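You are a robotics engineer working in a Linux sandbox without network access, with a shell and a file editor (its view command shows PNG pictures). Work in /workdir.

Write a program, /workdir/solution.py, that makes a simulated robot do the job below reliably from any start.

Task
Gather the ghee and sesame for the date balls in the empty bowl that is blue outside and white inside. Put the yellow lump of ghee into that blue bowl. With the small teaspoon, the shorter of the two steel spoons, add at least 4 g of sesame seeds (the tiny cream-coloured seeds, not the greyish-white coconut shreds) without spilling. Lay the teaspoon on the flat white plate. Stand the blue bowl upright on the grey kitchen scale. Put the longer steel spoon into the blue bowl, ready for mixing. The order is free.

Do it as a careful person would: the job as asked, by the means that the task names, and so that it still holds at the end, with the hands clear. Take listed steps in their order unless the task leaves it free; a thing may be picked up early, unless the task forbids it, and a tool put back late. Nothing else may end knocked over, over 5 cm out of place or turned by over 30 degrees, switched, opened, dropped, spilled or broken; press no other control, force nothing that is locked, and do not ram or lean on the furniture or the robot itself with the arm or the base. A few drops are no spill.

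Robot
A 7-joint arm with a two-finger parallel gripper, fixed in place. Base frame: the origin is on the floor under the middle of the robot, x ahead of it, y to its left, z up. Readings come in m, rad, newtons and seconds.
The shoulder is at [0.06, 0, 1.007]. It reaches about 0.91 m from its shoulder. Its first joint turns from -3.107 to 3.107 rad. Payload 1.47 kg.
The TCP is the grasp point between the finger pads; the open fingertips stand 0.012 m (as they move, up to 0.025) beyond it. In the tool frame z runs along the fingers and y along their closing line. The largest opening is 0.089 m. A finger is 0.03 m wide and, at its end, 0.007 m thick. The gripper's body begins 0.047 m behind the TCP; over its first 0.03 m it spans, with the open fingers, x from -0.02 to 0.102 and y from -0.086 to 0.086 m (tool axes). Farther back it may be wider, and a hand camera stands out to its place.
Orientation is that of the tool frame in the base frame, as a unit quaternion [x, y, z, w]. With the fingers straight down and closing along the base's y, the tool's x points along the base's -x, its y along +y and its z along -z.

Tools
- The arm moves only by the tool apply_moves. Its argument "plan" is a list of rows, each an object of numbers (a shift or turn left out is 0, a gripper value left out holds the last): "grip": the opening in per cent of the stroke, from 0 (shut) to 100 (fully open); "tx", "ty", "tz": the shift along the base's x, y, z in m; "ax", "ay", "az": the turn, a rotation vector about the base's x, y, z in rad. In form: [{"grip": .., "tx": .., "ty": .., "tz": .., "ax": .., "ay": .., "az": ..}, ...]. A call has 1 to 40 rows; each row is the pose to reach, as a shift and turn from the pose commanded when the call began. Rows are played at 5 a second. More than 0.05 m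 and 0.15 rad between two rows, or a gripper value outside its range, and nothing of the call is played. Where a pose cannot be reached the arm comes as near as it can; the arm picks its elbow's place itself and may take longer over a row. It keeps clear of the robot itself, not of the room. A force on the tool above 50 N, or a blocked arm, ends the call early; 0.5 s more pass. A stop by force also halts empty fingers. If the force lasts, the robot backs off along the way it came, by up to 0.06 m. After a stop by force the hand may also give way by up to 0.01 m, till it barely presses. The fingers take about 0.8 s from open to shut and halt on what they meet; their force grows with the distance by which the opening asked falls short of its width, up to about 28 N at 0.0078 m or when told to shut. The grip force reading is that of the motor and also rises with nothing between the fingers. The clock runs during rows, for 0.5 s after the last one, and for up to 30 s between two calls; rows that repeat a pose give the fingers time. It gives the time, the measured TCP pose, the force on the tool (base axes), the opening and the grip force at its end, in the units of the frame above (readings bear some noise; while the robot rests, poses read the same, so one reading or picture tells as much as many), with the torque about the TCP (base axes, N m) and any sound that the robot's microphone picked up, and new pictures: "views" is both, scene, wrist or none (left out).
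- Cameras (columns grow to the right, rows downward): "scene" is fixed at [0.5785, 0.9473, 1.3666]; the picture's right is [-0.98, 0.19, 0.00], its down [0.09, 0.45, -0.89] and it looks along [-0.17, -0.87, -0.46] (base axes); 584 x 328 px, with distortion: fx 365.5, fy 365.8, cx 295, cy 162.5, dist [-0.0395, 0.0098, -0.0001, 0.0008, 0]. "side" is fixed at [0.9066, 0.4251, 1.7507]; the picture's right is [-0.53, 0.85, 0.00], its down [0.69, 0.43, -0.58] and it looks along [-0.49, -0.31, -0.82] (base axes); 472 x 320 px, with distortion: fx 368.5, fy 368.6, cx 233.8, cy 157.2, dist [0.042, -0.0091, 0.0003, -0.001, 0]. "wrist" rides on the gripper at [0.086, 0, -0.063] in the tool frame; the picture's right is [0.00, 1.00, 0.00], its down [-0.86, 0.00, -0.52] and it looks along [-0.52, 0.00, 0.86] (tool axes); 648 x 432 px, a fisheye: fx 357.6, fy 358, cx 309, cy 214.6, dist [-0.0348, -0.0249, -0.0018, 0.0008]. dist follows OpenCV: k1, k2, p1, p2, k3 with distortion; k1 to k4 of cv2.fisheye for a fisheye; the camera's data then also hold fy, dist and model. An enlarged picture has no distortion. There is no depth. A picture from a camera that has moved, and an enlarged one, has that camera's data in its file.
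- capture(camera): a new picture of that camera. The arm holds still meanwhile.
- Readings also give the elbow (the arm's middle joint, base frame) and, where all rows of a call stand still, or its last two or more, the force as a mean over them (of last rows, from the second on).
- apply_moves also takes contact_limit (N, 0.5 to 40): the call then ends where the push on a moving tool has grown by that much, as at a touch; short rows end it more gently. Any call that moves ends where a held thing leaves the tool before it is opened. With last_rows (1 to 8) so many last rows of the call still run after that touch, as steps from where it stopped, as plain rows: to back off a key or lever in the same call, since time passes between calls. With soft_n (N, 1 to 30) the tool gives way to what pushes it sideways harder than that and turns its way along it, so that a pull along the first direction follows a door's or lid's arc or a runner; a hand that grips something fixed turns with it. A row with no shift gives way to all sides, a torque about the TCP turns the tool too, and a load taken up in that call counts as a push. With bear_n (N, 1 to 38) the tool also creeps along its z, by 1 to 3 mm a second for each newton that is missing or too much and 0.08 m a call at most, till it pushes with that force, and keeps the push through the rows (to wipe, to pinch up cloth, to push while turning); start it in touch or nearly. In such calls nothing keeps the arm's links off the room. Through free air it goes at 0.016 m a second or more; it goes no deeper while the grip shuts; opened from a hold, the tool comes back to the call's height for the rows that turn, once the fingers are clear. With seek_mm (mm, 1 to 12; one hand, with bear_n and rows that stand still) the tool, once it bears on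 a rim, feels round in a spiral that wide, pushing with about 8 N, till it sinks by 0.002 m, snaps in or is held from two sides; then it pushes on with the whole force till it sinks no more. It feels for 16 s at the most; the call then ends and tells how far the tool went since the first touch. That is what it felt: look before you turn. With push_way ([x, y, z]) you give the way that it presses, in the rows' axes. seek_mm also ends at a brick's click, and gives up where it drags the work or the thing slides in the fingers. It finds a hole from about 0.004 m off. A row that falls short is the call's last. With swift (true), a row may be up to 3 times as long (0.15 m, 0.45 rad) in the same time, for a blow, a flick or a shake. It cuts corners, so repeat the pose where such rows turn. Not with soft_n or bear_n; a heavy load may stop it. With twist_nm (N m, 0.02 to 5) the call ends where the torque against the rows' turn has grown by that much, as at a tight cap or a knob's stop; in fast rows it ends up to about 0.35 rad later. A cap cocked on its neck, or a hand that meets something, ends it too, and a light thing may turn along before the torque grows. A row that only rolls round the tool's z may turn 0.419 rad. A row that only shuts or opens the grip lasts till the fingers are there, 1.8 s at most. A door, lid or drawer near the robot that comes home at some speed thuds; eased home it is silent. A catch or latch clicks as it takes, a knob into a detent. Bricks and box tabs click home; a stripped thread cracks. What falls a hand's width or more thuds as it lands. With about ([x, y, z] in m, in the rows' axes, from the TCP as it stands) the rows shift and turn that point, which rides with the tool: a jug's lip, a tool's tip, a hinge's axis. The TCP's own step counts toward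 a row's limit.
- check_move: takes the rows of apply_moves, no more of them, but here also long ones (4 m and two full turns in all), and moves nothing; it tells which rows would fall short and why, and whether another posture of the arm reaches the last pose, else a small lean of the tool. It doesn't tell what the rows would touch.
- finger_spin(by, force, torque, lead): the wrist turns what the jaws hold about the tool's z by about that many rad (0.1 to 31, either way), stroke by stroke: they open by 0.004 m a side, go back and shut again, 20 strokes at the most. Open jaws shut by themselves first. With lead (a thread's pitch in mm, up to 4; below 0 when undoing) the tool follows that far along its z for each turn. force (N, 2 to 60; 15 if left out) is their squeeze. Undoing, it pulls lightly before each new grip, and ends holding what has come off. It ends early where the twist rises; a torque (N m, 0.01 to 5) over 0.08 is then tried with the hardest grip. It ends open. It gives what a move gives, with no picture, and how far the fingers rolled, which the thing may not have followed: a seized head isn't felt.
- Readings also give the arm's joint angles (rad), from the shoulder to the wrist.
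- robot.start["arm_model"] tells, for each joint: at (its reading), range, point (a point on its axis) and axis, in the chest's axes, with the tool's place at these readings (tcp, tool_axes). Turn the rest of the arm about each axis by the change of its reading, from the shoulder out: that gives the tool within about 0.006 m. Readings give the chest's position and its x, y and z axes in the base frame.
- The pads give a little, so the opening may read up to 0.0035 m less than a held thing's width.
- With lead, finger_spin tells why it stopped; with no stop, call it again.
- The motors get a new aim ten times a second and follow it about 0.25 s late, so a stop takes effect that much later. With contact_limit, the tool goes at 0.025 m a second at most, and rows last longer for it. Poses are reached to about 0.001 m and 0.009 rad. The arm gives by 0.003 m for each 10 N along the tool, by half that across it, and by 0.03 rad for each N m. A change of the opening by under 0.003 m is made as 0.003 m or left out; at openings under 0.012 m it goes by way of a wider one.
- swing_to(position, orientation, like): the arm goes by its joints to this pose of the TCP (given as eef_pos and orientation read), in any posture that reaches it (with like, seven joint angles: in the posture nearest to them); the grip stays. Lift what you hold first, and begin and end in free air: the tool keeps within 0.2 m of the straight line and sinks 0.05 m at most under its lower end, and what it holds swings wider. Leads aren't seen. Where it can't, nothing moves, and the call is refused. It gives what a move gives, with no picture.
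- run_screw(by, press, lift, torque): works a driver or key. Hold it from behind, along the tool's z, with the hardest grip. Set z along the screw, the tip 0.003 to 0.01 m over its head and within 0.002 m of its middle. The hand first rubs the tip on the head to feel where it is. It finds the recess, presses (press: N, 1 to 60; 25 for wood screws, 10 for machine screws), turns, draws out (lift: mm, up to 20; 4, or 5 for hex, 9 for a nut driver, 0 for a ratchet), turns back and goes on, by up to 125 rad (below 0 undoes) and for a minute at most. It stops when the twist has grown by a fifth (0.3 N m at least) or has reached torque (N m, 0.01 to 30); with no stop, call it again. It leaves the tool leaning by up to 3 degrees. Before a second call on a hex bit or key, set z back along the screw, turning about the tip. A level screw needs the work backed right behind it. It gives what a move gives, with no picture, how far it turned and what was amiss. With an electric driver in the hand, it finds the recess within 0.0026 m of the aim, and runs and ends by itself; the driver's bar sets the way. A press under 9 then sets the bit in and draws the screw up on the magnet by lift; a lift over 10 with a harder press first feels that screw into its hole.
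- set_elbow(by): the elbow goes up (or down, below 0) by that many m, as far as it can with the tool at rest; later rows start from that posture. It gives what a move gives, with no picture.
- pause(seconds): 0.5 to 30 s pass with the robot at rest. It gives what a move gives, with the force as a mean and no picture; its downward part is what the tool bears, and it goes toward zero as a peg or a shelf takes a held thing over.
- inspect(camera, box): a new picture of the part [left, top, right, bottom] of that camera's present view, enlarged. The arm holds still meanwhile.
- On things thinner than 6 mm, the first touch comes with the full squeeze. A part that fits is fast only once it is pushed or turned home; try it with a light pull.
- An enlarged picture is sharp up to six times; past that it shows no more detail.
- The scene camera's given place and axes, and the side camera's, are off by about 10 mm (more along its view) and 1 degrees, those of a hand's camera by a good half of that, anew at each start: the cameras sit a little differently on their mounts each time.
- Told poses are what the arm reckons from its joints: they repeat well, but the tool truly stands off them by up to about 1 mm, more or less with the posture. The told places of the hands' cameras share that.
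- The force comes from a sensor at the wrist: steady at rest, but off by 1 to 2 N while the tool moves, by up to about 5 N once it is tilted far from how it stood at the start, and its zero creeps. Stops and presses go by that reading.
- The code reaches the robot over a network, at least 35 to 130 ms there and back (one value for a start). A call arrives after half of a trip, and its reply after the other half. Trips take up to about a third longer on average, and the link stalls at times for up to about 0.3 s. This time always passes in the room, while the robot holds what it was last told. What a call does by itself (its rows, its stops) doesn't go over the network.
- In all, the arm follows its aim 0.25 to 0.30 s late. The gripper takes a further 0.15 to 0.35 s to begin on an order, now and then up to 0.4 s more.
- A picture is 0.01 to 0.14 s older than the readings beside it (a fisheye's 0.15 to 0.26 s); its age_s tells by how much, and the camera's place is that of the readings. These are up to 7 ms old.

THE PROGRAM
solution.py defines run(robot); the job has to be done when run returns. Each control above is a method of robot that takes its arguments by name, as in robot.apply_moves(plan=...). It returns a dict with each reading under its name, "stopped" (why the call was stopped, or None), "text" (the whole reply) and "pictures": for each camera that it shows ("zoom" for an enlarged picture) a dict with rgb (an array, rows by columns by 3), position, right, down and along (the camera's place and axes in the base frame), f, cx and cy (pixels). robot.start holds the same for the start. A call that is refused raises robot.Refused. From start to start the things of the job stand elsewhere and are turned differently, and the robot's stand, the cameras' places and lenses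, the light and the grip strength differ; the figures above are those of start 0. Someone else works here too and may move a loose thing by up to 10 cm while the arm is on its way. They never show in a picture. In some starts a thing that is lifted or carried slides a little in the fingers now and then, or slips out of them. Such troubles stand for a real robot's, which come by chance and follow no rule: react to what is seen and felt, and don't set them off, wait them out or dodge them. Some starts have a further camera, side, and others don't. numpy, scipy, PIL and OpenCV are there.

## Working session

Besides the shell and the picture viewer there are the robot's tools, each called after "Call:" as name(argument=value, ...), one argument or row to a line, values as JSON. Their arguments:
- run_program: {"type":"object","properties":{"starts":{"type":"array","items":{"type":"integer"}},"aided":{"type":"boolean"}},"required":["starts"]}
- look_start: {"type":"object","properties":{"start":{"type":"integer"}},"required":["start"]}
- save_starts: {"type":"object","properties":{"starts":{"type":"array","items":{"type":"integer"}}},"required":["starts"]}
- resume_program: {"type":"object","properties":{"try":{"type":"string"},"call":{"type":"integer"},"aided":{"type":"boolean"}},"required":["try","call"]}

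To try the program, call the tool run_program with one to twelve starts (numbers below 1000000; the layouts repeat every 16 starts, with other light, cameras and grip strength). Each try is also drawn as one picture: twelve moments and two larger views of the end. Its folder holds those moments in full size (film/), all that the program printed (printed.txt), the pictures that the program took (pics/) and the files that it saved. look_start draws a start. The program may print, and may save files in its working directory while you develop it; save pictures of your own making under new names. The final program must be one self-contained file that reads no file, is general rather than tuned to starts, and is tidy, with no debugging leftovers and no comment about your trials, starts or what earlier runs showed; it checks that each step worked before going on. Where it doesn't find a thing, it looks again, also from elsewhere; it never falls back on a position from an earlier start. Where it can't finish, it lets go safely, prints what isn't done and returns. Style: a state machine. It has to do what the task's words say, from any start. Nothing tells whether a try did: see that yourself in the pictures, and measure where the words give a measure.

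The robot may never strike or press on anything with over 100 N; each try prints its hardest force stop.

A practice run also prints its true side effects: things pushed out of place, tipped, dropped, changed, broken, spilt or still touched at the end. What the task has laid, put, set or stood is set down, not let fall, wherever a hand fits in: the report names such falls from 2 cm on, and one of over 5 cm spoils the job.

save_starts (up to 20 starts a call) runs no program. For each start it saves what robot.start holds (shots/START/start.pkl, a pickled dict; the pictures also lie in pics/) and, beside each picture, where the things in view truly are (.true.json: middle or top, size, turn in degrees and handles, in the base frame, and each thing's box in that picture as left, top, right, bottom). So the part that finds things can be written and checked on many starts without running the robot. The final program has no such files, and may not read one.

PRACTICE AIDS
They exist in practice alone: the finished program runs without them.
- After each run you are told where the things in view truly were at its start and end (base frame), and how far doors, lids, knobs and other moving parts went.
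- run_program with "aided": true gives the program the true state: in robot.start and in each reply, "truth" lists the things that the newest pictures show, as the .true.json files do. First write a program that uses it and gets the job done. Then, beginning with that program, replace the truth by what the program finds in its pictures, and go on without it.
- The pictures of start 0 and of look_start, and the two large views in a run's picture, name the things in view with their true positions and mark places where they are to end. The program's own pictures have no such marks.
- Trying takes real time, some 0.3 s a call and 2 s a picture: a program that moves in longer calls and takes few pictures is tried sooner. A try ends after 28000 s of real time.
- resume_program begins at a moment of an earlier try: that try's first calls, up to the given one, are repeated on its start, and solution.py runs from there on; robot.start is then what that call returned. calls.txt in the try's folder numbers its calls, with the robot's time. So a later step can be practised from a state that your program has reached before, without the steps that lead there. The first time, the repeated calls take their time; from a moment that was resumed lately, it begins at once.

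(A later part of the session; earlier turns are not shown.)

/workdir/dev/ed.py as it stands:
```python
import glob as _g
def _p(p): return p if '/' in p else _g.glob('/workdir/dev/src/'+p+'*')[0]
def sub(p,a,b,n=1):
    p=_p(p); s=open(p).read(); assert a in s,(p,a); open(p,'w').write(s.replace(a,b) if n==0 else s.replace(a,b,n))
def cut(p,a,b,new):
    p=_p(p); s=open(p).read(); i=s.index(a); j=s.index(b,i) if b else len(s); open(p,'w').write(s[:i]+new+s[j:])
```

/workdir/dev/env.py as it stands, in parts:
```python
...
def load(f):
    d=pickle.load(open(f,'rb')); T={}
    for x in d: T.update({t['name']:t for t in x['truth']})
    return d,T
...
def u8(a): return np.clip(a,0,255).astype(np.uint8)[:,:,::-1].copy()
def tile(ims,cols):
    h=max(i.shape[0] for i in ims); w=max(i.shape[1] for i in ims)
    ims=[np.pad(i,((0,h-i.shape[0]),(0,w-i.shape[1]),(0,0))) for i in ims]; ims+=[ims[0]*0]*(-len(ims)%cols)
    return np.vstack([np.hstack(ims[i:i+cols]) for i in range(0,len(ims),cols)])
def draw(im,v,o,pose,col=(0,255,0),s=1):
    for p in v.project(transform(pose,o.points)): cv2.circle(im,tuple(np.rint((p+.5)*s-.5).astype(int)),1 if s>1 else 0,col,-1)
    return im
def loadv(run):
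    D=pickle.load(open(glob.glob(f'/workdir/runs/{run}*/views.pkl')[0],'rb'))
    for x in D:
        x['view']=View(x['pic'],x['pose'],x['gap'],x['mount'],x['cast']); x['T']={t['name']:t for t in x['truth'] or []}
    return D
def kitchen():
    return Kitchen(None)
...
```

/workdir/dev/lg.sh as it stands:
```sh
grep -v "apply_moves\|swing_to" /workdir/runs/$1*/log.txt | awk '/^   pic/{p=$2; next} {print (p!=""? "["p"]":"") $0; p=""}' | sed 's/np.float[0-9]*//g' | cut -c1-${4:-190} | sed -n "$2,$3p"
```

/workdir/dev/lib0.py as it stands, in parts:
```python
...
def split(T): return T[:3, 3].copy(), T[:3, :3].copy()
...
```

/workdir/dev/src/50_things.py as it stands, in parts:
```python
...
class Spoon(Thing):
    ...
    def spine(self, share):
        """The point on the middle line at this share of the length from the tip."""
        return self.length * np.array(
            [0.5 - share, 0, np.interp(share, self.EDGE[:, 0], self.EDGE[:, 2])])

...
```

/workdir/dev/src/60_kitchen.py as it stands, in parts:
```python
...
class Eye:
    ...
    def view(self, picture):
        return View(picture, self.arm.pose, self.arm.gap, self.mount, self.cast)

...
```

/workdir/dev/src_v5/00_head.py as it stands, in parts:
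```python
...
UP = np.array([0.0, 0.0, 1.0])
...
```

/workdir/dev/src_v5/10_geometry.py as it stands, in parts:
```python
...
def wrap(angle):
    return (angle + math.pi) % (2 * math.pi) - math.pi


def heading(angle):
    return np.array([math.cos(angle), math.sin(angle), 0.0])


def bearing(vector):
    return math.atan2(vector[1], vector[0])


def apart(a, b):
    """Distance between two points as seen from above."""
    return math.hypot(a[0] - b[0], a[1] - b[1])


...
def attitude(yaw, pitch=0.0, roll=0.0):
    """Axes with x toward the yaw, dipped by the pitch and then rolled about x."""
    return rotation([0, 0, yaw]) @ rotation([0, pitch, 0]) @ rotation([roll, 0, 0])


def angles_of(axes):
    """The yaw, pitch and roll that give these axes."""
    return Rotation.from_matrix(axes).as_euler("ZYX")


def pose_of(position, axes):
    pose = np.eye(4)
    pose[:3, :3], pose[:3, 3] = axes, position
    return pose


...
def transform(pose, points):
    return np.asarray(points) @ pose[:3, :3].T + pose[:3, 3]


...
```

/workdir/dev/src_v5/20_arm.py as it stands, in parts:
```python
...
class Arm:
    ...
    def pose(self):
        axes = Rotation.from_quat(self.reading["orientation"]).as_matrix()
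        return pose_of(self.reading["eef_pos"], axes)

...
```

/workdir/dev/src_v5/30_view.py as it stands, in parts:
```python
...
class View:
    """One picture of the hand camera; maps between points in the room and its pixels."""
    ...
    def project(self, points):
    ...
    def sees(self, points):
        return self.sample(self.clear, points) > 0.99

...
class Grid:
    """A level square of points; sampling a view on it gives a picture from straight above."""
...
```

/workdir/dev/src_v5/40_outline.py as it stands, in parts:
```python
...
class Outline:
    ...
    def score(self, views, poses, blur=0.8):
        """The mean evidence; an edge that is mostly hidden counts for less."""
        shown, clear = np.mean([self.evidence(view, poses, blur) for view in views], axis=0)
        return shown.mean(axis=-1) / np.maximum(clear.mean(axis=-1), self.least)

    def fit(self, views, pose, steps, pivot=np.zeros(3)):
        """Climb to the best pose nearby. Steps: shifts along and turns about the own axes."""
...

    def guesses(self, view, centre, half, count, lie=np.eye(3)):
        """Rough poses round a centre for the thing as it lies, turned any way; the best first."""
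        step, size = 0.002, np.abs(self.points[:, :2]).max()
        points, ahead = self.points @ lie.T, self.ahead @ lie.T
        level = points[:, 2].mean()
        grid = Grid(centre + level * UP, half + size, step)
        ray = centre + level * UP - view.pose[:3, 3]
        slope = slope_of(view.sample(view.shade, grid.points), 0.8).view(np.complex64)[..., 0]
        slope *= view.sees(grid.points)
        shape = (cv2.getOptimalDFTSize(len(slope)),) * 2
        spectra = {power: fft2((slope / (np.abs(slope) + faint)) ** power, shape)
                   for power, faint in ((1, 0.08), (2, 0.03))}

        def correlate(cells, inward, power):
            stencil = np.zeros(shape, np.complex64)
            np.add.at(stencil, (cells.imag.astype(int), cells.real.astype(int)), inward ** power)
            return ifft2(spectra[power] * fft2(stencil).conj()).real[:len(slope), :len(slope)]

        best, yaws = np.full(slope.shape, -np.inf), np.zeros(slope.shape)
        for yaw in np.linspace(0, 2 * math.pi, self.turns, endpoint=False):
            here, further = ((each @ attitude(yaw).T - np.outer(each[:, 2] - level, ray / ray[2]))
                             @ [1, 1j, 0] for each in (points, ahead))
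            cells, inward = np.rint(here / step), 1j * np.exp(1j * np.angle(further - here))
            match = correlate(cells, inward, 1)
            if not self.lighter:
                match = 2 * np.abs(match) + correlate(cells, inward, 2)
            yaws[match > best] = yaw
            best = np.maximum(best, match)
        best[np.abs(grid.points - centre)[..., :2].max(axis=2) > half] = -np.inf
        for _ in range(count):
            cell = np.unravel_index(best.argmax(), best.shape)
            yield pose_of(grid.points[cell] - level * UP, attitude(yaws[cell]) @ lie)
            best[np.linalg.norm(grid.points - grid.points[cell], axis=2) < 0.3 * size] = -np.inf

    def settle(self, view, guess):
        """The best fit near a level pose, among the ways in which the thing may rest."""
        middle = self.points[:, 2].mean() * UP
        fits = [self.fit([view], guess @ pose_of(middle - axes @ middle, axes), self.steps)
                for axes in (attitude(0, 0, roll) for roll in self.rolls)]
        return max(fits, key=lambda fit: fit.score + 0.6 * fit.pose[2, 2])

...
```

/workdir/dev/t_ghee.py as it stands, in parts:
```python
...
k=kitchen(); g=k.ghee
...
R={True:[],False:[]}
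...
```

```bash
cd /workdir; for r in 028_start122 028_start110 028_start117; do echo == $r; bash dev/lg.sh $r 1 400 170 | grep -v "sight.*None" | awk '/DROP/{f=1} f' | grep -v "sight plate\|sight blue\|sight sesame"| head -24; done; echo == 120;  bash dev/lg.sh 028_start120 1 400 170 | awk '/DROP long/{f=1} f' | head -60
```

```text
== 028_start122
DROP teaspoon
TROUBLE the held thing left the tool
recover 116.8
   tumbled 0.61 [0.667, 0.105, 0.931] [1.72, -0.472, -0.005] err [0.001, -0.002, 0.001] yaw 99/98.0 tilt 27/26 at [0.671, 0.101, 0.9]
take_teaspoon 137.2
   tumbled 0.66 [0.667, 0.106, 0.931] [1.721, -0.47, 0.039] err [0.001, -0.001, 0.001] yaw 99/98.0 tilt 27/26 at [0.667, 0.105, 0.931]
[24]   track True 0.71 moved [-0.002, 0.0, -0.0] [0.0, 0.002, -0.009] angles [0.009, 0.152, -0.019] err [0.001, -0.003, -0.0] yaw 98/98.0 tilt 27/26
scoop 208.0
[25]   track True 0.56 moved [-0.0, -0.0, -0.001] [-0.0, 0.01, -0.0] angles [0.009, 0.162, -0.019] err [0.001, -0.003, 0.0] yaw 103/103.0 tilt 4/4
DROP teaspoon
TROUBLE the held thing left the tool
recover 220.9
   tumbled 0.43 [0.676, 0.135, 0.94] [1.802, 0.284, -0.059] err [0.002, -0.003, 0.001] yaw 103/103.0 tilt 17/17 at [0.674, 0.137, 0.9]
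take_teaspoon 241.7
   tumbled 0.45 [0.768, 0.202, 0.932] [2.918, 0.217, 1.16] err [0.096, 0.068, -0.012] yaw 167/103.0 tilt 67/17 at [0.676, 0.135, 0.94]
TROUBLE the place is out of reach
recover 277.4
take_teaspoon 292.2
TROUBLE the place is out of reach
recover 292.2
take_teaspoon 293.3
TROUBLE the place is out of reach
recover 293.3
take_teaspoon 294.4
== 028_start110
DROP teaspoon
TROUBLE the held thing left the tool
recover 137.8
   tumbled 0.38 [0.355, 0.015, 0.901] [2.185, -0.173, -0.962] err [-0.035, -0.083, -0.045] yaw 125/125.0 tilt 56/38 at [0.387, 0.097, 0.9]
   tumbled 0.22 [0.159, 0.255, 0.938] [-0.56, -0.215, 0.452] err [-0.229, 0.159, -0.006] yaw -32/125.0 tilt 29/38 at [0.249, 0.318, 0.9]
   tumbled 0.32 [0.31, 0.066, 0.912] [-0.649, -0.201, 1.067] err [-0.08, -0.032, -0.035] yaw -37/125.0 tilt 62/38 at [0.385, 0.138, 0.9]
   tumbled 0.4 [0.636, 0.288, 0.935] [2.179, 0.315, -1.388] err [0.244, 0.19, -0.014] yaw 125/125.0 tilt 80/38 at [0.618, 0.214, 0.9]
take_teaspoon 294.1
   tumbled 0.44 [0.617, 0.35, 0.933] [1.19, 0.271, -1.352] err [0.225, 0.259, -0.015] yaw 68/125.0 tilt 78/38 at [0.636, 0.288, 0.935]
   tumbled 0.52 [0.637, 0.39, 0.925] [0.576, 0.292, -1.355] err [0.248, 0.302, -0.023] yaw 33/125.0 tilt 78/38 at [0.617, 0.35, 0.933]
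   tumbled 0.3 [0.148, 0.227, 0.898] [2.315, -0.036, -0.935] err [-0.242, 0.129, -0.047] yaw 133/125.0 tilt 54/38 at [0.249, 0.318, 0.9]
   tumbled 0.3 [0.312, 0.065, 0.913] [-0.612, -0.258, 1.07] err [-0.079, -0.033, -0.033] yaw -35/125.0 tilt 62/38 at [0.385, 0.138, 0.9]
   tumbled 0.36 [0.635, 0.288, 0.939] [2.208, 0.082, -1.73] err [0.244, 0.19, -0.012] yaw 127/125.0 tilt 99/38 at [0.618, 0.214, 0.9]
[72]   sight teaspoon (0.65, [0.962, 0.526, 0.9]) err [0.576, 0.432, -0.043] yaw 140/125.0 tilt 0/38
TROUBLE the place is out of reach
recover 513.6
take_teaspoon 515.3
TROUBLE the place is out of reach
recover 515.3
take_teaspoon 516.4
TROUBLE the place is out of reach
recover 516.4
take_teaspoon 517.5
TROUBLE the place is out of reach
== 028_start117
DROP teaspoon
TROUBLE the held thing left the tool
recover 130.0
   tumbled 0.34 [0.416, 0.024, 0.895] [-0.652, -0.159, 0.895] err [-0.017, -0.094, -0.061] yaw -37/94.0 tilt 52/33 at [0.427, 0.108, 0.9]
   tumbled 0.2 [0.351, 0.273, 0.91] [0.662, -0.055, -0.369] err [-0.08, 0.161, -0.043] yaw 38/94.0 tilt 21/33 at [0.287, 0.352, 0.9]
   tumbled 0.41 [0.432, 0.11, 0.954] [1.595, 0.483, 0.01] err [0.003, -0.001, 0.0] yaw 91/94.0 tilt 28/33 at [0.387, 0.145, 0.9]
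   tumbled 0.41 [0.682, 0.306, 0.935] [-1.154, -0.239, -1.313] err [0.259, 0.195, -0.023] yaw -66/94.0 tilt 76/33 at [0.655, 0.248, 0.9]
   tumbled 0.49 [0.709, 0.454, 0.928] [3.054, -0.487, 0.028] err [0.284, 0.34, -0.026] yaw 175/94.0 tilt 28/33 at [0.689, 0.518, 0.9]
take_teaspoon 308.1
TROUBLE the place is out of reach
recover 308.1
take_teaspoon 323.9
TROUBLE the place is out of reach
recover 323.9
take_teaspoon 325.0
TROUBLE the place is out of reach
recover 325.0
take_teaspoon 326.1
TROUBLE the place is out of reach
recover 326.1
take_teaspoon 327.1
TROUBLE the place is out of reach
recover 327.1
take_teaspoon 328.2
== 120
DROP long spoon
TROUBLE the held thing left the tool
recover 375.4
[36]   sight long spoon None 
[37]   sight long spoon None 
[38]   sight long spoon None 
[39]   sight long spoon None 
   tumbled 0.67 [0.478, 0.379, 0.922] [-2.605, 0.29, -0.011] err [0.001, -0.001, 0.001] yaw -149/-149.0 tilt 17/18 at [0.466, 0.371, 0.9]
take_long_spoon 397.9
[40]   sight blue bowl (0.66, [0.391, 0.63, 0.918]) err [0.001, -0.001, 0.0] yaw 0/-52.0 tilt 0/0
[41]   sight blue bowl (0.78, [0.391, 0.631, 0.918]) err [0.001, -0.0, 0.0] yaw 0/-52.0 tilt 0/0
recover 418.4
take_long_spoon 420.3
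[42]   sight blue bowl (0.66, [0.391, 0.63, 0.918]) err [0.001, -0.001, 0.0] yaw 0/-52.0 tilt 0/0
[43]   sight blue bowl (0.77, [0.391, 0.631, 0.918]) err [0.001, 0.0, 0.0] yaw 0/-52.0 tilt 0/0
[44]   sight blue bowl (0.78, [0.391, 0.63, 0.918]) err [0.001, -0.001, 0.0] yaw 0/-52.0 tilt 0/0
[45]   sight long spoon None 
[46]   sight long spoon None 
[47]   sight long spoon None 
[48]   sight long spoon None 
[49]   sight long spoon None 
   tumbled 0.7 [0.478, 0.379, 0.921] [-2.605, 0.273, 0.009] err [0.001, -0.0, -0.0] yaw -149/-149.0 tilt 16/18 at [0.478, 0.379, 0.922]
[50]   track True 0.77 moved [0.001, -0.0, -0.0] [0.0, 0.022, -0.016] angles [-3.126, -0.02, 0.005] err [0.001, -0.0, -0.001] yaw -150/-150.0 tilt 17/17
put_long_spoon 484.5
[51]   track True 0.66 moved [-0.001, 0.0, 0.0] [-0.0, -0.005, -0.005] angles [-3.121, -0.015, 0.004] err [0.001, 0.001, -0.001] yaw -118/-117.0 tilt 27/28
   sight blue bowl (0.79, [0.391, 0.63, 0.918]) err [0.001, -0.001, 0.0] yaw 0/-52.0 tilt 0/0
[52]   sight blue bowl (0.65, [0.392, 0.63, 0.918]) err [0.002, -0.001, 0.0] yaw 0/-52.0 tilt 0/0
[53]   sight blue bowl (0.76, [0.391, 0.631, 0.918]) err [0.001, 0.0, 0.0] yaw 0/-52.0 tilt 0/0
recover 510.3
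take_long_spoon 512.2
[54]   sight blue bowl (0.63, [0.392, 0.63, 0.918]) err [0.002, -0.001, 0.0] yaw 0/-52.0 tilt 0/0
review 516.0
[55]   sight teaspoon (0.66, [0.285, 0.352, 0.905]) err [0.002, -0.002, -0.001] yaw 149/149.0 tilt 0/5
   sight plate (0.77, [0.284, 0.353, 0.9]) err [0.001, -0.001, 0.0] yaw 0/-45.0 tilt 0/0
[56]   sight blue bowl (0.72, [0.392, 0.63, 0.918]) err [0.002, -0.001, 0.0] yaw 0/-52.0 tilt 0/0
   sight scale (0.6, [0.379, 0.619, 0.9]) err [0.001, 0.0, 0.0] yaw 50/-41.0 tilt 0/0
[57]   sight blue bowl (0.64, [0.392, 0.63, 0.918]) err [0.002, -0.001, 0.0] yaw 0/-52.0 tilt 0/0
[58]   sight blue bowl (0.76, [0.391, 0.631, 0.918]) err [0.001, -0.0, 0.0] yaw 0/-52.0 tilt 0/0
[59]   sight blue bowl (0.76, [0.391, 0.63, 0.918]) err [0.001, -0.001, 0.0] yaw 0/-52.0 tilt 0/0
take_long_spoon 538.0
[60]   sight blue bowl (0.64, [0.392, 0.63, 0.918]) err [0.002, -0.001, 0.0] yaw 0/-52.0 tilt 0/0
[61]   sight blue bowl (0.76, [0.391, 0.631, 0.918]) err [0.001, -0.0, 0.0] yaw 0/-52.0 tilt 0/0
[62]   sight blue bowl (0.76, [0.392, 0.63, 0.918]) err [0.002, -0.001, 0.0] yaw 0/-52.0 tilt 0/0
review 553.2
[63]   sight teaspoon (0.64, [0.284, 0.352, 0.905]) err [0.001, -0.002, -0.001] yaw 149/149.0 tilt 0/5
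   sight plate (0.78, [0.284, 0.353, 0.9]) err [0.001, -0.001, 0.0] yaw 0/-45.0 tilt 0/0
[64]   sight blue bowl (0.74, [0.392, 0.63, 0.918]) err [0.002, -0.001, 0.0] yaw 0/-52.0 tilt 0/0
   sight scale (0.61, [0.38, 0.618, 0.9]) err [0.002, -0.001, 0.0] yaw 49/-41.0 tilt 0/0
[65]   sight blue bowl (0.64, [0.392, 0.63, 0.918]) err [0.002, -0.001, 0.0] yaw 0/-52.0 tilt 0/0
[66]   sight blue bowl (0.76, [0.391, 0.631, 0.918]) err [0.001, -0.0, 0.0] yaw 0/-52.0 tilt 0/0
[67]   sight blue bowl (0.76, [0.392, 0.63, 0.918]) err [0.002, -0.001, 0.0] yaw 0/-52.0 tilt 0/0
take_long_spoon 575.5
[68]   sight blue bowl (0.65, [0.392, 0.631, 0.918]) err [0.002, -0.0, 0.0] yaw 0/-52.0 tilt 0/0
review 580.1
[69]   sight teaspoon (0.64, [0.284, 0.353, 0.905]) err [0.001, -0.001, -0.001] yaw 149/149.0 tilt 0/5
   sight plate (0.78, [0.284, 0.353, 0.9]) err [0.001, -0.001, 0.0] yaw 0/-45.0 tilt 0/0
[70]   sight blue bowl (0.74, [0.392, 0.63, 0.918]) err [0.002, -0.001, 0.0] yaw 0/-52.0 tilt 0/0
   sight scale (0.61, [0.379, 0.618, 0.9]) err [0.001, -0.001, 0.0] yaw 50/-41.0 tilt 0/0
[71]   sight blue bowl (0.63, [0.392, 0.63, 0.918]) err [0.002, -0.001, 0.0] yaw 0/-52.0 tilt 0/0
withdraw 591.3
```

```bash
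cd /workdir; for r in 028_start120 028_start121 028_start110; do grep -A8 "TROUBLE the fingers missed the long" runs/$r/log.txt | grep sight | cut -c1-170;  grep -B9 "TROUBLE the fingers missed the long" runs/$r/log.txt | grep sight | cut -c1-170; done; grep -A12 "TROUBLE the ghee did not" runs/028_start121/log.txt | grep sight| cut -c1-150; for r in 028_start122 028_start110 028_start117; do grep -A22 "^DROP teaspoon" runs/$r/log.txt | grep " pic" | tr '\n' ' '; echo; done
cat > dev/crop.py <<'E'
exec(open('/workdir/dev/env.py').read())
ims=[]
for a in sys.argv[2:]:
    run,i,n,name=a.split(':'); D=loadv(run)
    for x in D[int(i):int(i)+int(n)]:
        v=x['view']; t=next(y['T'][name] for y in D[int(i):] if name in y['T']); c=v.project(np.array(t['centre'])).astype(int); im=u8(v.rgb); r=105
        im=im[max(c[1]-r,0):c[1]+r,max(c[0]-r,0):c[0]+r]; ims.append(cv2.resize(im,None,fx=1.15,fy=1.15))
cv2.imwrite('v/m.jpg',tile(ims,int(sys.argv[1])))
E
```

```text
   sight long spoon (0.75, [0.726, 0.034, 0.9]) err [0.002, -0.002, 0.0] yaw 164/164.0 tilt 0/0
   sight long spoon (0.77, [0.677, 0.021, 0.9]) err [-0.0, -0.0, 0.0] yaw -76/-76.0 tilt 0/0
   sight long spoon (0.71, [0.597, -0.061, 0.9]) err [0.002, -0.0, 0.0] yaw 146/146.0 tilt 0/0
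   sight ghee (np.float64(0.96), [0.304, 0.281, 0.905]) err [-0.001, -0.001, 0.0] yaw 0/None tilt 0/None
   pic 15 capture    pic 16 capture    pic 17 capture    pic 18 capture    pic 26 capture    pic 27 capture    pic 28 capture    pic 29 capture 
   pic 14 capture    pic 15 capture    pic 16 capture    pic 17 capture 
   pic 13 capture    pic 14 capture    pic 15 capture    pic 16 capture 
```

```bash
cd /workdir; for r in 028_start120 028_start121 028_start110; do grep -A24 "TROUBLE the fingers missed the long" runs/$r/log.txt | grep "sight long" | head -1| cut -c1-170; done; grep -B12 "TROUBLE the ghee did not" runs/028_start121/log.txt | grep sight| cut -c1-150; python dev/crop.py 4 028_start110:14:4:teaspoon 028_start117:13:4:teaspoon 028_start122:26:4:teaspoon
```

```text
   sight long spoon (0.71, [0.742, -0.041, 0.9]) err [0.0, -0.001, 0.0] yaw 157/157.0 tilt 0/4
   sight long spoon (0.75, [0.692, -0.033, 0.9]) err [-0.0, -0.0, 0.0] yaw -84/-84.0 tilt 0/0
   sight long spoon (0.77, [0.527, -0.04, 0.9]) err [0.002, -0.001, 0.0] yaw 146/146.0 tilt 0/0
   sight ghee (np.float64(0.95), [0.318, 0.317, 0.905]) err [-0.001, -0.001, 0.0] yaw 0/None tilt 0/None
```

View /workdir/v/m.jpg

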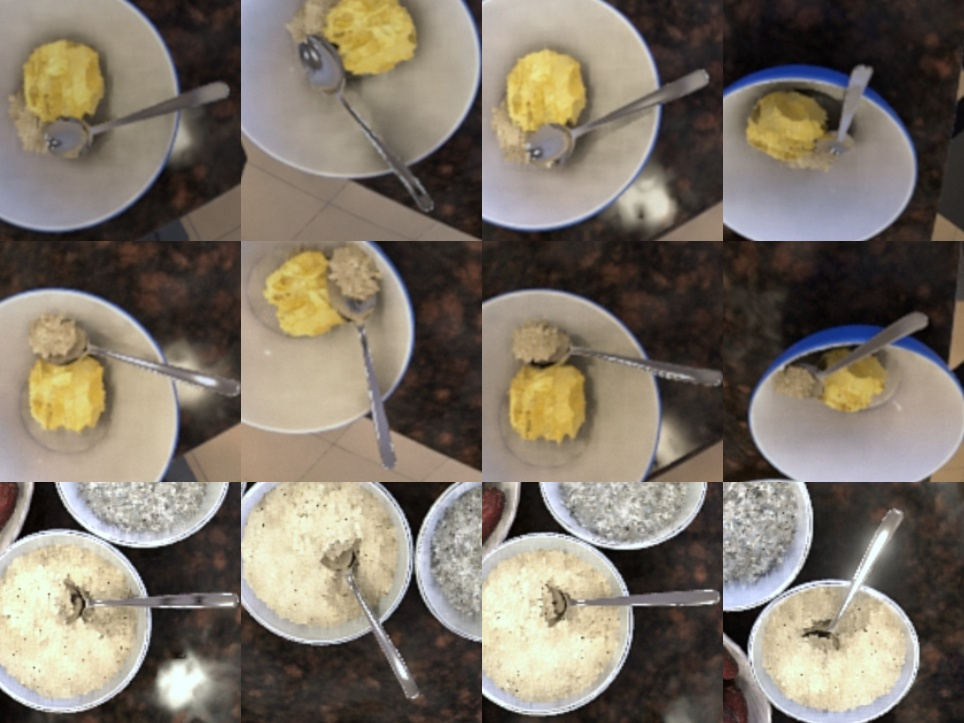

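```bash
cd /workdir; cat > dev/t_lean2.py <<'E'
exec(open('/workdir/dev/env.py').read())
ims=[]
for a in sys.argv[1:]:
    run,i,n=a.split(':'); D=loadv(run); k=kitchen(); sp=k.long_spoon
    for j,x in list(enumerate(D))[int(i):int(i)+int(n)]:
        v=x['view']; T=x['T']; b=np.array(T['cereal bowl']['centre'])-[0,0,.034]; mid=b+.05*UP; out=[]; im=u8(v.rgb)
        for g in sp.outline.guesses(v,mid,.06,2,attitude(0,sp.LEAN)):
            p,s=sp.outline.fit([v],g,(0.002,0.002,0.004,0.08,0.04,0.02)); out.append((round(s,2),round(apart(transform(p,sp.spine(.16)),mid),3),round(math.degrees(bearing(p[:3,0])))))
            if len(out)==1: draw(im,v,sp.outline,p)
        print(j,T['spoon']['yaw'],out); c=v.project(mid).astype(int); ims.append(im[max(c[1]-110,0):c[1]+110,max(c[0]-130,0):c[0]+130])
cv2.imwrite('v/m.jpg',tile(ims,4))
E
python dev/t_lean2.py 028_start120:52:3 028_start120:57:5
```

```text
52 -114.0 [(0.38, 0.105, -128), (0.4, 0.016, -110)]
53 -114.0 [(0.31, 0.095, 52), (0.31, 0.018, -106)]
54 -114.0 [(0.39, 0.105, -128), (0.34, 0.018, -121)]
57 -114.0 [(0.37, 0.105, -128), (0.31, 0.015, -108)]
58 -114.0 [(0.3, 0.095, 53), (0.31, 0.016, -106)]
59 -114.0 [(0.4, 0.018, -117), (0.3, 0.112, -162)]
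60 -114.0 [(0.37, 0.106, -129), (0.28, 0.016, -105)]
61 -114.0 [(0.28, 0.097, 52), (0.31, 0.02, -107)]
```

View /workdir/v/m.jpg

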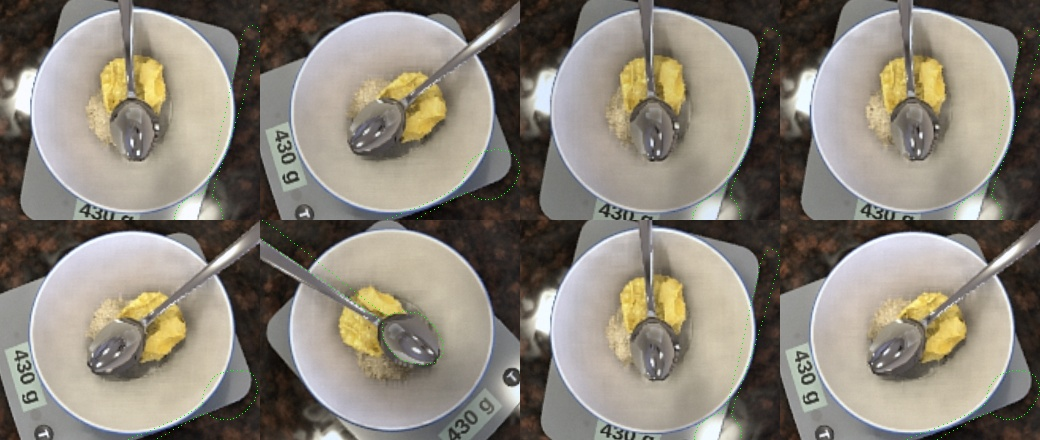

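```bash
cd /workdir; cat > dev/t_lean3.py <<'E'
exec(open('/workdir/dev/env.py').read())
D=loadv('028_start120'); k=kitchen(); sp=k.long_spoon; ims=[]
for j in (52,53,54):
    x=D[j]; v=x['view']; t=x['T']['spoon']; print(t['centre'],t['tilt'],t['yaw']); ax=attitude(math.radians(t['yaw']),math.radians(t['tilt'])); p=pose_of(np.array(t['centre'])-ax@[0,0,.009],ax)
    f=sp.outline.fit([v],p,(0.002,0.002,0.004,0.08,0.04,0.02)); print(sp.outline.score([v],p),f.score,f.pose[:3,3],angles_of(f.pose[:3,:3]))
    im=u8(v.rgb); draw(im,v,sp.outline,f.pose); ims.append(im[:330,130:500])
    b=np.array(x['T']['cereal bowl']['centre'])-[0,0,.034]
    for g in sp.outline.guesses(v,b+.05*UP,.06,4,attitude(0,sp.LEAN)): print('   ',g[:3,3],round(math.degrees(bearing(g[:3,0]))),round(sp.outline.score([v],g,2.0),2))
cv2.imwrite('v/m.jpg',tile(ims,3))
E
python dev/t_lean3.py
```

```text
[0.408, 0.67, 0.975] 27 -114.0
0.31620225706427796 0.5985685752548573 [0.412  0.6744 0.9666] [-1.9871  0.3908  0.0713]
    [0.434 0.579 0.968] -129 0.23
    [0.408 0.669 0.968] -105 0.25
    [0.338 0.687 0.968] 21 0.13
    [0.406 0.597 0.968] -99 0.18
[0.408, 0.67, 0.975] 27 -114.0
0.4047028829396763 0.5392225337273134 [0.4112 0.673  0.9695] [-1.9855  0.4437  0.0514]
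    [0.45  0.577 0.968] 54 0.18
    [0.41  0.681 0.968] -105 0.21
    [0.334 0.687 0.968] -147 0.12
    [0.448 0.675 0.968] 129 0.16
[0.408, 0.67, 0.975] 27 -114.0
0.3403840858408186 0.5876712791987674 [0.4124 0.6752 0.9657] [-1.9845  0.3654  0.0822]
    [0.432 0.577 0.968] -129 0.27
    [0.418 0.671 0.968] -120 0.24
    [0.406 0.597 0.968] -99 0.2
    [0.338 0.687 0.968] 21 0.12
```

View /workdir/v/m.jpg

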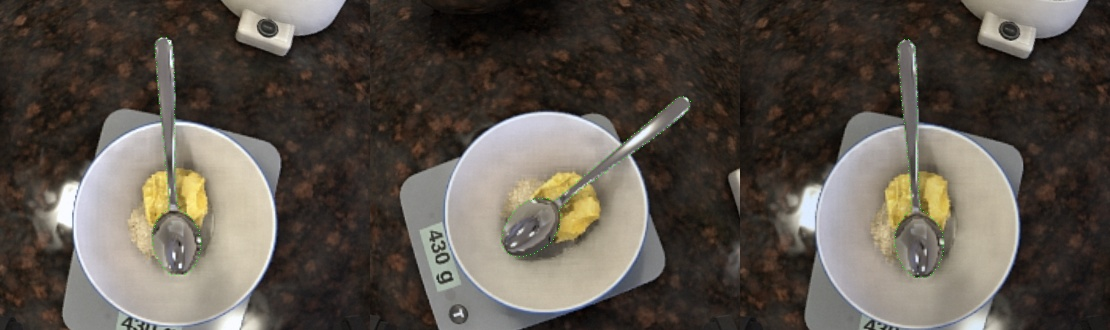

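```bash
cd /workdir; cat > dev/mk_spoonset.py <<'E'
exec(open('/workdir/dev/env.py').read())
import random
S=[]
for f in sorted(glob.glob('runs/01[4-9]_*/views.pkl')+glob.glob('runs/02[38]_*/views.pkl')):
    for i,x in enumerate(pickle.load(open(f,'rb'))):
        if x['load'] or x['kind']!='capture' or not x['truth'] or (x['tag']=='survey' and i<6): continue
        T={t['name']:t for t in x['truth']}; v=None
        for n in ('teaspoon','spoon'):
            if n not in T: continue
            t=T[n]; v=v or View(x['pic'],x['pose'],x['gap'],x['mount'],x['cast']); c=np.array(t['centre']); e=c+np.outer([-.45,0,.45],heading(math.radians(t['yaw'])))*t['size'][0]
            if v.sees(e).all() and np.linalg.norm(c-v.pose[:3,3])<.42:
                kind='lean' if n=='spoon' and c[2]>.96 else 'level' if t['tilt']<7 and c[2]<.916 else None
                if kind: S.append((kind,n,f[5:17],i,x,T))
random.seed(0); random.shuffle(S); S=[s for s in S if s[0]=='lean'][:70]+[s for s in S if s[0]=='level'][:110]
pickle.dump(S,open('dev/spoonset.pkl','wb')); print(Counter((s[0],s[1]) for s in S))
E
python dev/mk_spoonset.py
cat > dev/t_guess.py <<'E'
exec(open('/workdir/dev/env.py').read())
S=pickle.load(open('dev/spoonset.pkl','rb')); k=kitchen(); R={'lean':[],'level':[]}; t0=time.time()
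for kind,n,run,i,x,T in S:
    v=View(x['pic'],x['pose'],x['gap'],x['mount'],x['cast']); sp=k.long_spoon if n=='spoon' else k.teaspoon; t=T[n]; c=np.array(t['centre'])
    if kind=='lean':
        if 'cereal bowl' not in T: continue
        G=list(sp.outline.guesses(v,np.array(T['cereal bowl']['centre'])+.016*UP,.06,3,attitude(0,sp.LEAN))); F=[sp.outline.fit([v],g,(0.002,0.002,0.004,0.08,0.04,0.02)) for g in G]
    else:
        G=list(sp.outline.guesses(v,c+[.03,-.02,-.007-.002*(n=='spoon')],.13,3)); F=[sp.outline.settle(v,g) for g in G]
    ok=[j for j,f in enumerate(F) if apart(f.pose[:3,3],c)<.012 and abs(wrap(bearing(f.pose[:3,0])-math.radians(t['yaw'])))<.06]
    R[kind].append((ok[0] if ok else 9,F[ok[0]].score if ok else 0))
for kind,r in R.items(): r=np.array(r); print(kind,sorted(Counter(r[:,0].astype(int).tolist()).items()),np.percentile(r[r[:,0]<9,1],[0,5,25,50]))
print(time.time()-t0)
E
python dev/t_guess.py
python - <<'E'
exec(open('dev/ed.py').read())
sub('40','''            match = correlate(cells, inward, 1)
            if not self.lighter:
                match = 2 * np.abs(match) + correlate(cells, inward, 2)
''','''            if self.lighter:
                match = correlate(cells, inward, 1)
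            else:
                thirds = np.array_split(np.argsort(self.points[:, 0]), 3)
                match = sum(2*np.abs(correlate(cells[part], inward[part], 1)) for part in thirds) + W2*correlate(cells, inward, 2)
''')
E
for w in 0 1 2; do echo "W2 = $w" > dev/src/99_tmp.py; python dev/t_guess.py; done; rm dev/src/99_tmp.py
```

```text
Counter({('level', 'teaspoon'): 80, ('lean', 'spoon'): 70, ('level', 'spoon'): 30})
lean [(0, 3), (1, 7), (2, 2), (9, 58)] [0.3105 0.3446 0.4469 0.5582]
level [(0, 100), (1, 2), (2, 1), (9, 7)] [0.4394 0.5193 0.619  0.677 ]
108.35630989074707
lean [(0, 33), (2, 1), (9, 36)] [0.3744 0.4903 0.5393 0.5624]
level [(0, 100), (1, 1), (2, 1), (9, 8)] [0.4394 0.5099 0.62   0.6778]
133.18423342704773
lean [(0, 42), (2, 1), (9, 27)] [0.3744 0.4678 0.538  0.5682]
level [(0, 100), (1, 2), (2, 1), (9, 7)] [0.4394 0.5193 0.619  0.677 ]
124.88813591003418
lean [(0, 48), (1, 1), (2, 2), (9, 19)] [0.397  0.4603 0.536  0.5608]
level [(0, 98), (1, 6), (9, 6)] [0.4394 0.5192 0.6158 0.6766]
118.03014826774597
```

```bash
cd /workdir; python - <<'E'
exec(open('dev/ed.py').read())
sub('40','sum(2*np.abs(','sum(W1*np.abs(')
s=open('dev/t_guess.py').read()
s=s.replace("    v=View(","    if kind not in sys.argv[1]: continue\n    v=View(").replace("    R[kind].append","    if (not ok or ok[0]) and len(sys.argv)>2: print(run,i,t['yaw'],t['tilt'],c,[(np.round(f.pose[:3,3]-c,3).tolist(),round(math.degrees(bearing(f.pose[:3,0]))),round(f.score,2)) for f in F[:2]])\n    R[kind].append").replace("for kind,r in R.items(): r=","for kind,r in [i for i in R.items() if i[1]]: r=")
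open('dev/t_guess.py','w').write(s)
E
echo "W1,W2 = 0,1" > dev/src/99_tmp.py; python dev/t_guess.py lean;  echo "W1,W2 = 1,1" > dev/src/99_tmp.py; python dev/t_guess.py lean v | cut -c1-200; rm dev/src/99_tmp.py
```

```text
lean [(0, 54), (1, 1), (2, 5), (9, 10)] [0.43   0.5076 0.5438 0.5643]
63.90836763381958
014_start114 90 -112.0 81 [0.447 0.623 0.979] [([0.022, -0.087, -0.021], -139, 0.32), ([-0.087, 0.014, -0.012], 62, 0.3)]
016_start106 41 -121.0 27 [0.41  0.598 0.975] [([0.01, 0.02, -0.014], -124, 0.42), ([0.026, -0.104, -0.023], -129, 0.4)]
016_start109 42 -123.0 26 [0.445 0.633 0.975] [([0.006, 0.012, -0.03], -124, 0.49), ([0.027, -0.102, -0.02], -129, 0.38)]
014_start107 32 -118.0 26 [0.408 0.669 0.975] [([0.008, 0.016, -0.023], -119, 0.48), ([0.023, -0.098, -0.01], -138, 0.32)]
016_start110 174 -116.0 26 [0.373 0.636 0.975] [([0.006, 0.013, -0.027], -119, 0.47), ([0.028, -0.104, 0.001], -131, 0.34)]
023_start120 33 -119.0 27 [0.409 0.67  0.975] [([0.01, 0.019, -0.02], -120, 0.45), ([0.029, -0.098, 0.005], -131, 0.35)]
015_start114 34 -122.0 26 [0.445 0.629 0.975] [([0.015, 0.028, -0.021], -125, 0.37), ([0.003, 0.003, -0.005], -122, 0.57)]
023_start120 30 -119.0 27 [0.409 0.67  0.975] [([0.009, 0.019, -0.036], -120, 0.49), ([0.03, -0.099, 0.001], -131, 0.35)]
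016_start105 111 -122.0 25 [0.447 0.634 0.976] [([0.008, 0.015, -0.025], -123, 0.5), ([0.027, -0.103, -0.012], -132, 0.34)]
023_start119 43 -116.0 26 [0.369 0.633 0.975] [([0.003, 0.014, -0.008], -119, 0.42), ([0.017, -0.096, -0.006], -135, 0.29)]
016_start105 108 -122.0 25 [0.447 0.634 0.976] [([0.007, 0.012, -0.008], -124, 0.48), ([0.025, -0.102, -0.004], -131, 0.34)]
028_start120 59 -114.0 27 [0.408 0.67  0.975] [([0.01, 0.015, -0.022], -116, 0.48), ([-0.063, 0.019, -0.011], -162, 0.3)]
028_start122 44 -121.0 27 [0.413 0.597 0.975] [([0.009, 0.013, -0.006], -121, 0.5), ([0.023, -0.104, 0.003], -131, 0.33)]
016_start113 50 -99.0 33 [0.431 0.64  0.975] [([0.048, -0.095, -0.004], -136, 0.3), ([0.005, 0.018, -0.008], -100, 0.4)]
016_start113 49 -99.0 33 [0.431 0.64  0.975] [([-0.001, 0.008, -0.011], -103, 0.48), ([0.036, -0.113, -0.012], -147, 0.39)]
028_start122 43 -121.0 27 [0.413 0.597 0.975] [([0.013, 0.025, -0.023], -124, 0.38), ([0.018, -0.1, -0.004], -128, 0.33)]
023_start119 40 -116.0 26 [0.369 0.633 0.975] [([0.003, 0.015, -0.025], -119, 0.45), ([0.02, -0.1, -0.006], -133, 0.26)]
016_start114 67 -119.0 26 [0.441 0.724 0.975] [([0.016, 0.014, -0.02], -118, 0.54), ([-0.07, 0.001, -0.001], 57, 0.23)]
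019_start119 38 -92.0 28 [0.355 0.639 0.977] [([-0.006, 0.018, -0.027], -95, 0.45), ([0.047, -0.094, -0.015], -133, 0.29)]
023_start122 33 -120.0 26 [0.413 0.596 0.975] [([0.011, 0.025, -0.021], -124, 0.42), ([0.03, -0.096, -0.007], 39, 0.31)]
019_start110 33 -115.0 26 [0.375 0.635 0.975] [([0.005, 0.017, -0.013], -119, 0.39), ([0.027, -0.103, -0.031], -130, 0.38)]
016_start106 44 -121.0 27 [0.41  0.598 0.975] [([0.008, 0.014, -0.027], -122, 0.51), ([0.025, -0.102, -0.02], -128, 0.38)]
lean [(0, 48), (1, 1), (2, 2), (9, 19)] [0.397  0.4603 0.536  0.5608]
65.00536489486694
```

```bash
cd /workdir; python - <<'E'
exec(open('dev/ed.py').read())
cut('40','    def guesses','        slope = slope_of','''    def guesses(self, view, centre, half, count, lie=np.eye(4)):
        """Rough poses round a centre for the thing as it lies, turned any way; the best first."""
        step, points, ahead = 0.002, transform(lie, self.points), transform(lie, self.ahead)
        size, level = 1.2 * np.abs(points[:, :2]).max(), points[:, 2].mean()
        grid = Grid(centre + level * UP, half + size, step)
        camera = view.pose[:3, 3] - centre
''')
cut('40','        best, yaws =','            cells, inward','''        def flattened(points):
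            """Where the points show on the grid, from its middle, as complex numbers."""
            rays = points - camera
            return (camera + rays * (level - camera[2]) / rays[:, 2:]) @ [1, 1j, 0]

        best, yaws = np.full(slope.shape, -np.inf), np.zeros(slope.shape)
        for yaw in np.linspace(0, 2 * math.pi, self.turns, endpoint=False):
            here, further = (flattened(each @ attitude(yaw).T) for each in (points, ahead))
''')
sub('40','pose_of(grid.points[cell] - level * UP, attitude(yaws[cell]) @ lie)','pose_of(grid.points[cell] - level * UP, attitude(yaws[cell])) @ lie')
sub('40','< 0.3 * size]','< 0.25 * size]')
sub('40','np.argsort(self.points[:, 0]), 3)','np.argsort(self.points[:, 0]), NP)')
s=open('dev/t_guess.py').read()
s=s.replace("+.016*UP,.06,3,attitude(0,sp.LEAN))","-.005*UP,.035,3,pose_of(-attitude(0,sp.LEAN)@sp.spine(.16),attitude(0,sp.LEAN)))")
open('dev/t_guess.py','w').write(s)
E
for w in 2,1,1 0,1,1 1,1,3 1,0,3; do echo "W1,W2,NP = $w" > dev/src/99_tmp.py; echo $w; python dev/t_guess.py lean; done; rm dev/src/99_tmp.py
```

```text
2,1,1
lean [(0, 13), (1, 5), (9, 52)] [0.2167 0.3149 0.3816 0.4994]
58.108532190322876
0,1,1
lean [(0, 61), (2, 1), (9, 8)] [0.2438 0.4628 0.5345 0.563 ]
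61.55667591094971
1,1,3
lean [(0, 53), (1, 1), (9, 16)] [0.2098 0.4697 0.5424 0.5721]
73.4540662765503
1,0,3
lean [(0, 41), (2, 1), (9, 28)] [0.4695 0.479  0.5373 0.568 ]
79.75683403015137
```

```bash
cd /workdir; echo "W1,W2,NP = 0,1,1" > dev/src/99_tmp.py; python dev/t_guess.py lean v | cut -c1-170; cat > /tmp/a.py <<'E'
exec(open('/workdir/dev/env.py').read())
D=loadv('028_start120'); k=kitchen(); sp=k.long_spoon
V=[D[j]['view'] for j in (52,53,54,55,56)]; x=D[52]; t=x['T']['spoon']; ax=attitude(math.radians(t['yaw']),math.radians(t['tilt'])); p=pose_of(np.array(t['centre'])-ax@[0,0,.009],ax)
f=sp.outline.fit(V[:3]+V[4:],p,(0.002,0.002,0.004,0.08,0.04,0.02)); print(f.score,f.pose[:3,3],angles_of(f.pose[:3,:3]),transform(f.pose,sp.spine(.16))-x['T']['cereal bowl']['centre']+[0,0,.034], transform(p,sp.spine(.16))-x['T']['cereal bowl']['centre']+[0,0,.034])
E
python /tmp/a.py; rm dev/src/99_tmp.py
```

```text
014_start114 90 -112.0 81 [0.447 0.623 0.979] [([0.019, 0.04, -0.014], -111, 0.24), ([0.017, -0.008, -0.006], -104, 0.19)]
016_start106 41 -121.0 27 [0.41  0.598 0.975] [([0.01, 0.019, -0.006], -123, 0.41), ([0.014, -0.009, -0.014], -104, 0.27)]
016_start105 110 -122.0 25 [0.447 0.634 0.976] [([0.007, 0.012, -0.012], -123, 0.45), ([0.034, 0.038, 0.002], -110, 0.33)]
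016_start105 111 -122.0 25 [0.447 0.634 0.976] [([0.008, 0.014, -0.011], -123, 0.48), ([0.021, 0.044, -0.005], -106, 0.3)]
019_start105 38 -121.0 27 [0.447 0.633 0.975] [([-0.002, 0.002, -0.002], -124, 0.55), ([0.029, 0.036, -0.001], -110, 0.37)]
016_start105 108 -122.0 25 [0.447 0.634 0.976] [([0.006, 0.012, -0.008], -123, 0.5), ([0.035, 0.039, -0.003], -113, 0.36)]
016_start114 67 -119.0 26 [0.441 0.724 0.975] [([0.013, 0.01, -0.015], -118, 0.55), ([0.021, 0.031, -0.006], -127, 0.35)]
028_start117 51 -124.0 26 [0.409 0.668 0.976] [([0.002, 0.004, -0.013], -128, 0.58), ([0.02, 0.055, -0.023], -123, 0.39)]
023_start114 38 -123.0 28 [0.448 0.632 0.975] [([-0.0, 0.008, -0.008], -126, 0.45), ([0.031, 0.041, -0.014], -111, 0.33)]
lean [(0, 61), (2, 1), (9, 8)] [0.2438 0.4628 0.5345 0.563 ]
68.143559217453
0.5569798467833625 [0.4115 0.6737 0.9682] [-1.9871  0.4241  0.0459] [-0.0045 -0.015   0.0342] [-0.0058 -0.0144  0.0301]
```

```bash
cd /workdir; sed -i 's/-.005\*UP,.035,3,pose_of(-attitude(0,sp.LEAN)@sp.spine(.16),attitude(0,sp.LEAN)))/-.001*UP,.035,3,pose_of(-attitude(0,.43)@sp.spine(.16),attitude(0,.43)))/; s/<.012 and/<.016 and/; s/<.06\]/<.09]/' dev/t_guess.py; sed -i 's|^exec(open(./workdir/dev/env.py.).read())|&\nW1,W2,NP=eval(os.environ.get("W","0,1,1"))|' dev/t_guess.py; (for w in 0,1,1 0.5,1,1; do echo $w $(W=$w OMP_NUM_THREADS=1 python dev/t_guess.py lean,level); done) > /tmp/1.txt & (for w in 0.5,1,3 1,1,3; do echo $w $(W=$w OMP_NUM_THREADS=1 python dev/t_guess.py lean,level); done) > /tmp/2.txt; wait; cat /tmp/1.txt /tmp/2.txt
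```

```text
0,1,1 lean [(0, 69), (9, 1)] [0.4232 0.4694 0.5333 0.5634] level [(0, 93), (1, 1), (9, 16)] [0.5141 0.5775 0.6256 0.6896] 114.05431866645813
0.5,1,1 lean [(0, 61), (9, 9)] [0.4216 0.4503 0.5221 0.5634] level [(0, 97), (1, 5), (9, 8)] [0.4571 0.5197 0.6149 0.6776] 111.02038383483887
0.5,1,3 lean [(0, 68), (1, 1), (9, 1)] [0.2318 0.4881 0.5334 0.5622] level [(0, 97), (1, 5), (9, 8)] [0.4571 0.5197 0.6149 0.6776] 133.45577216148376
1,1,3 lean [(0, 66), (1, 1), (9, 3)] [0.2029 0.4729 0.5333 0.5685] level [(0, 98), (1, 5), (2, 1), (9, 6)] [0.4349 0.504 0.6129 0.6766] 132.63320589065552
```

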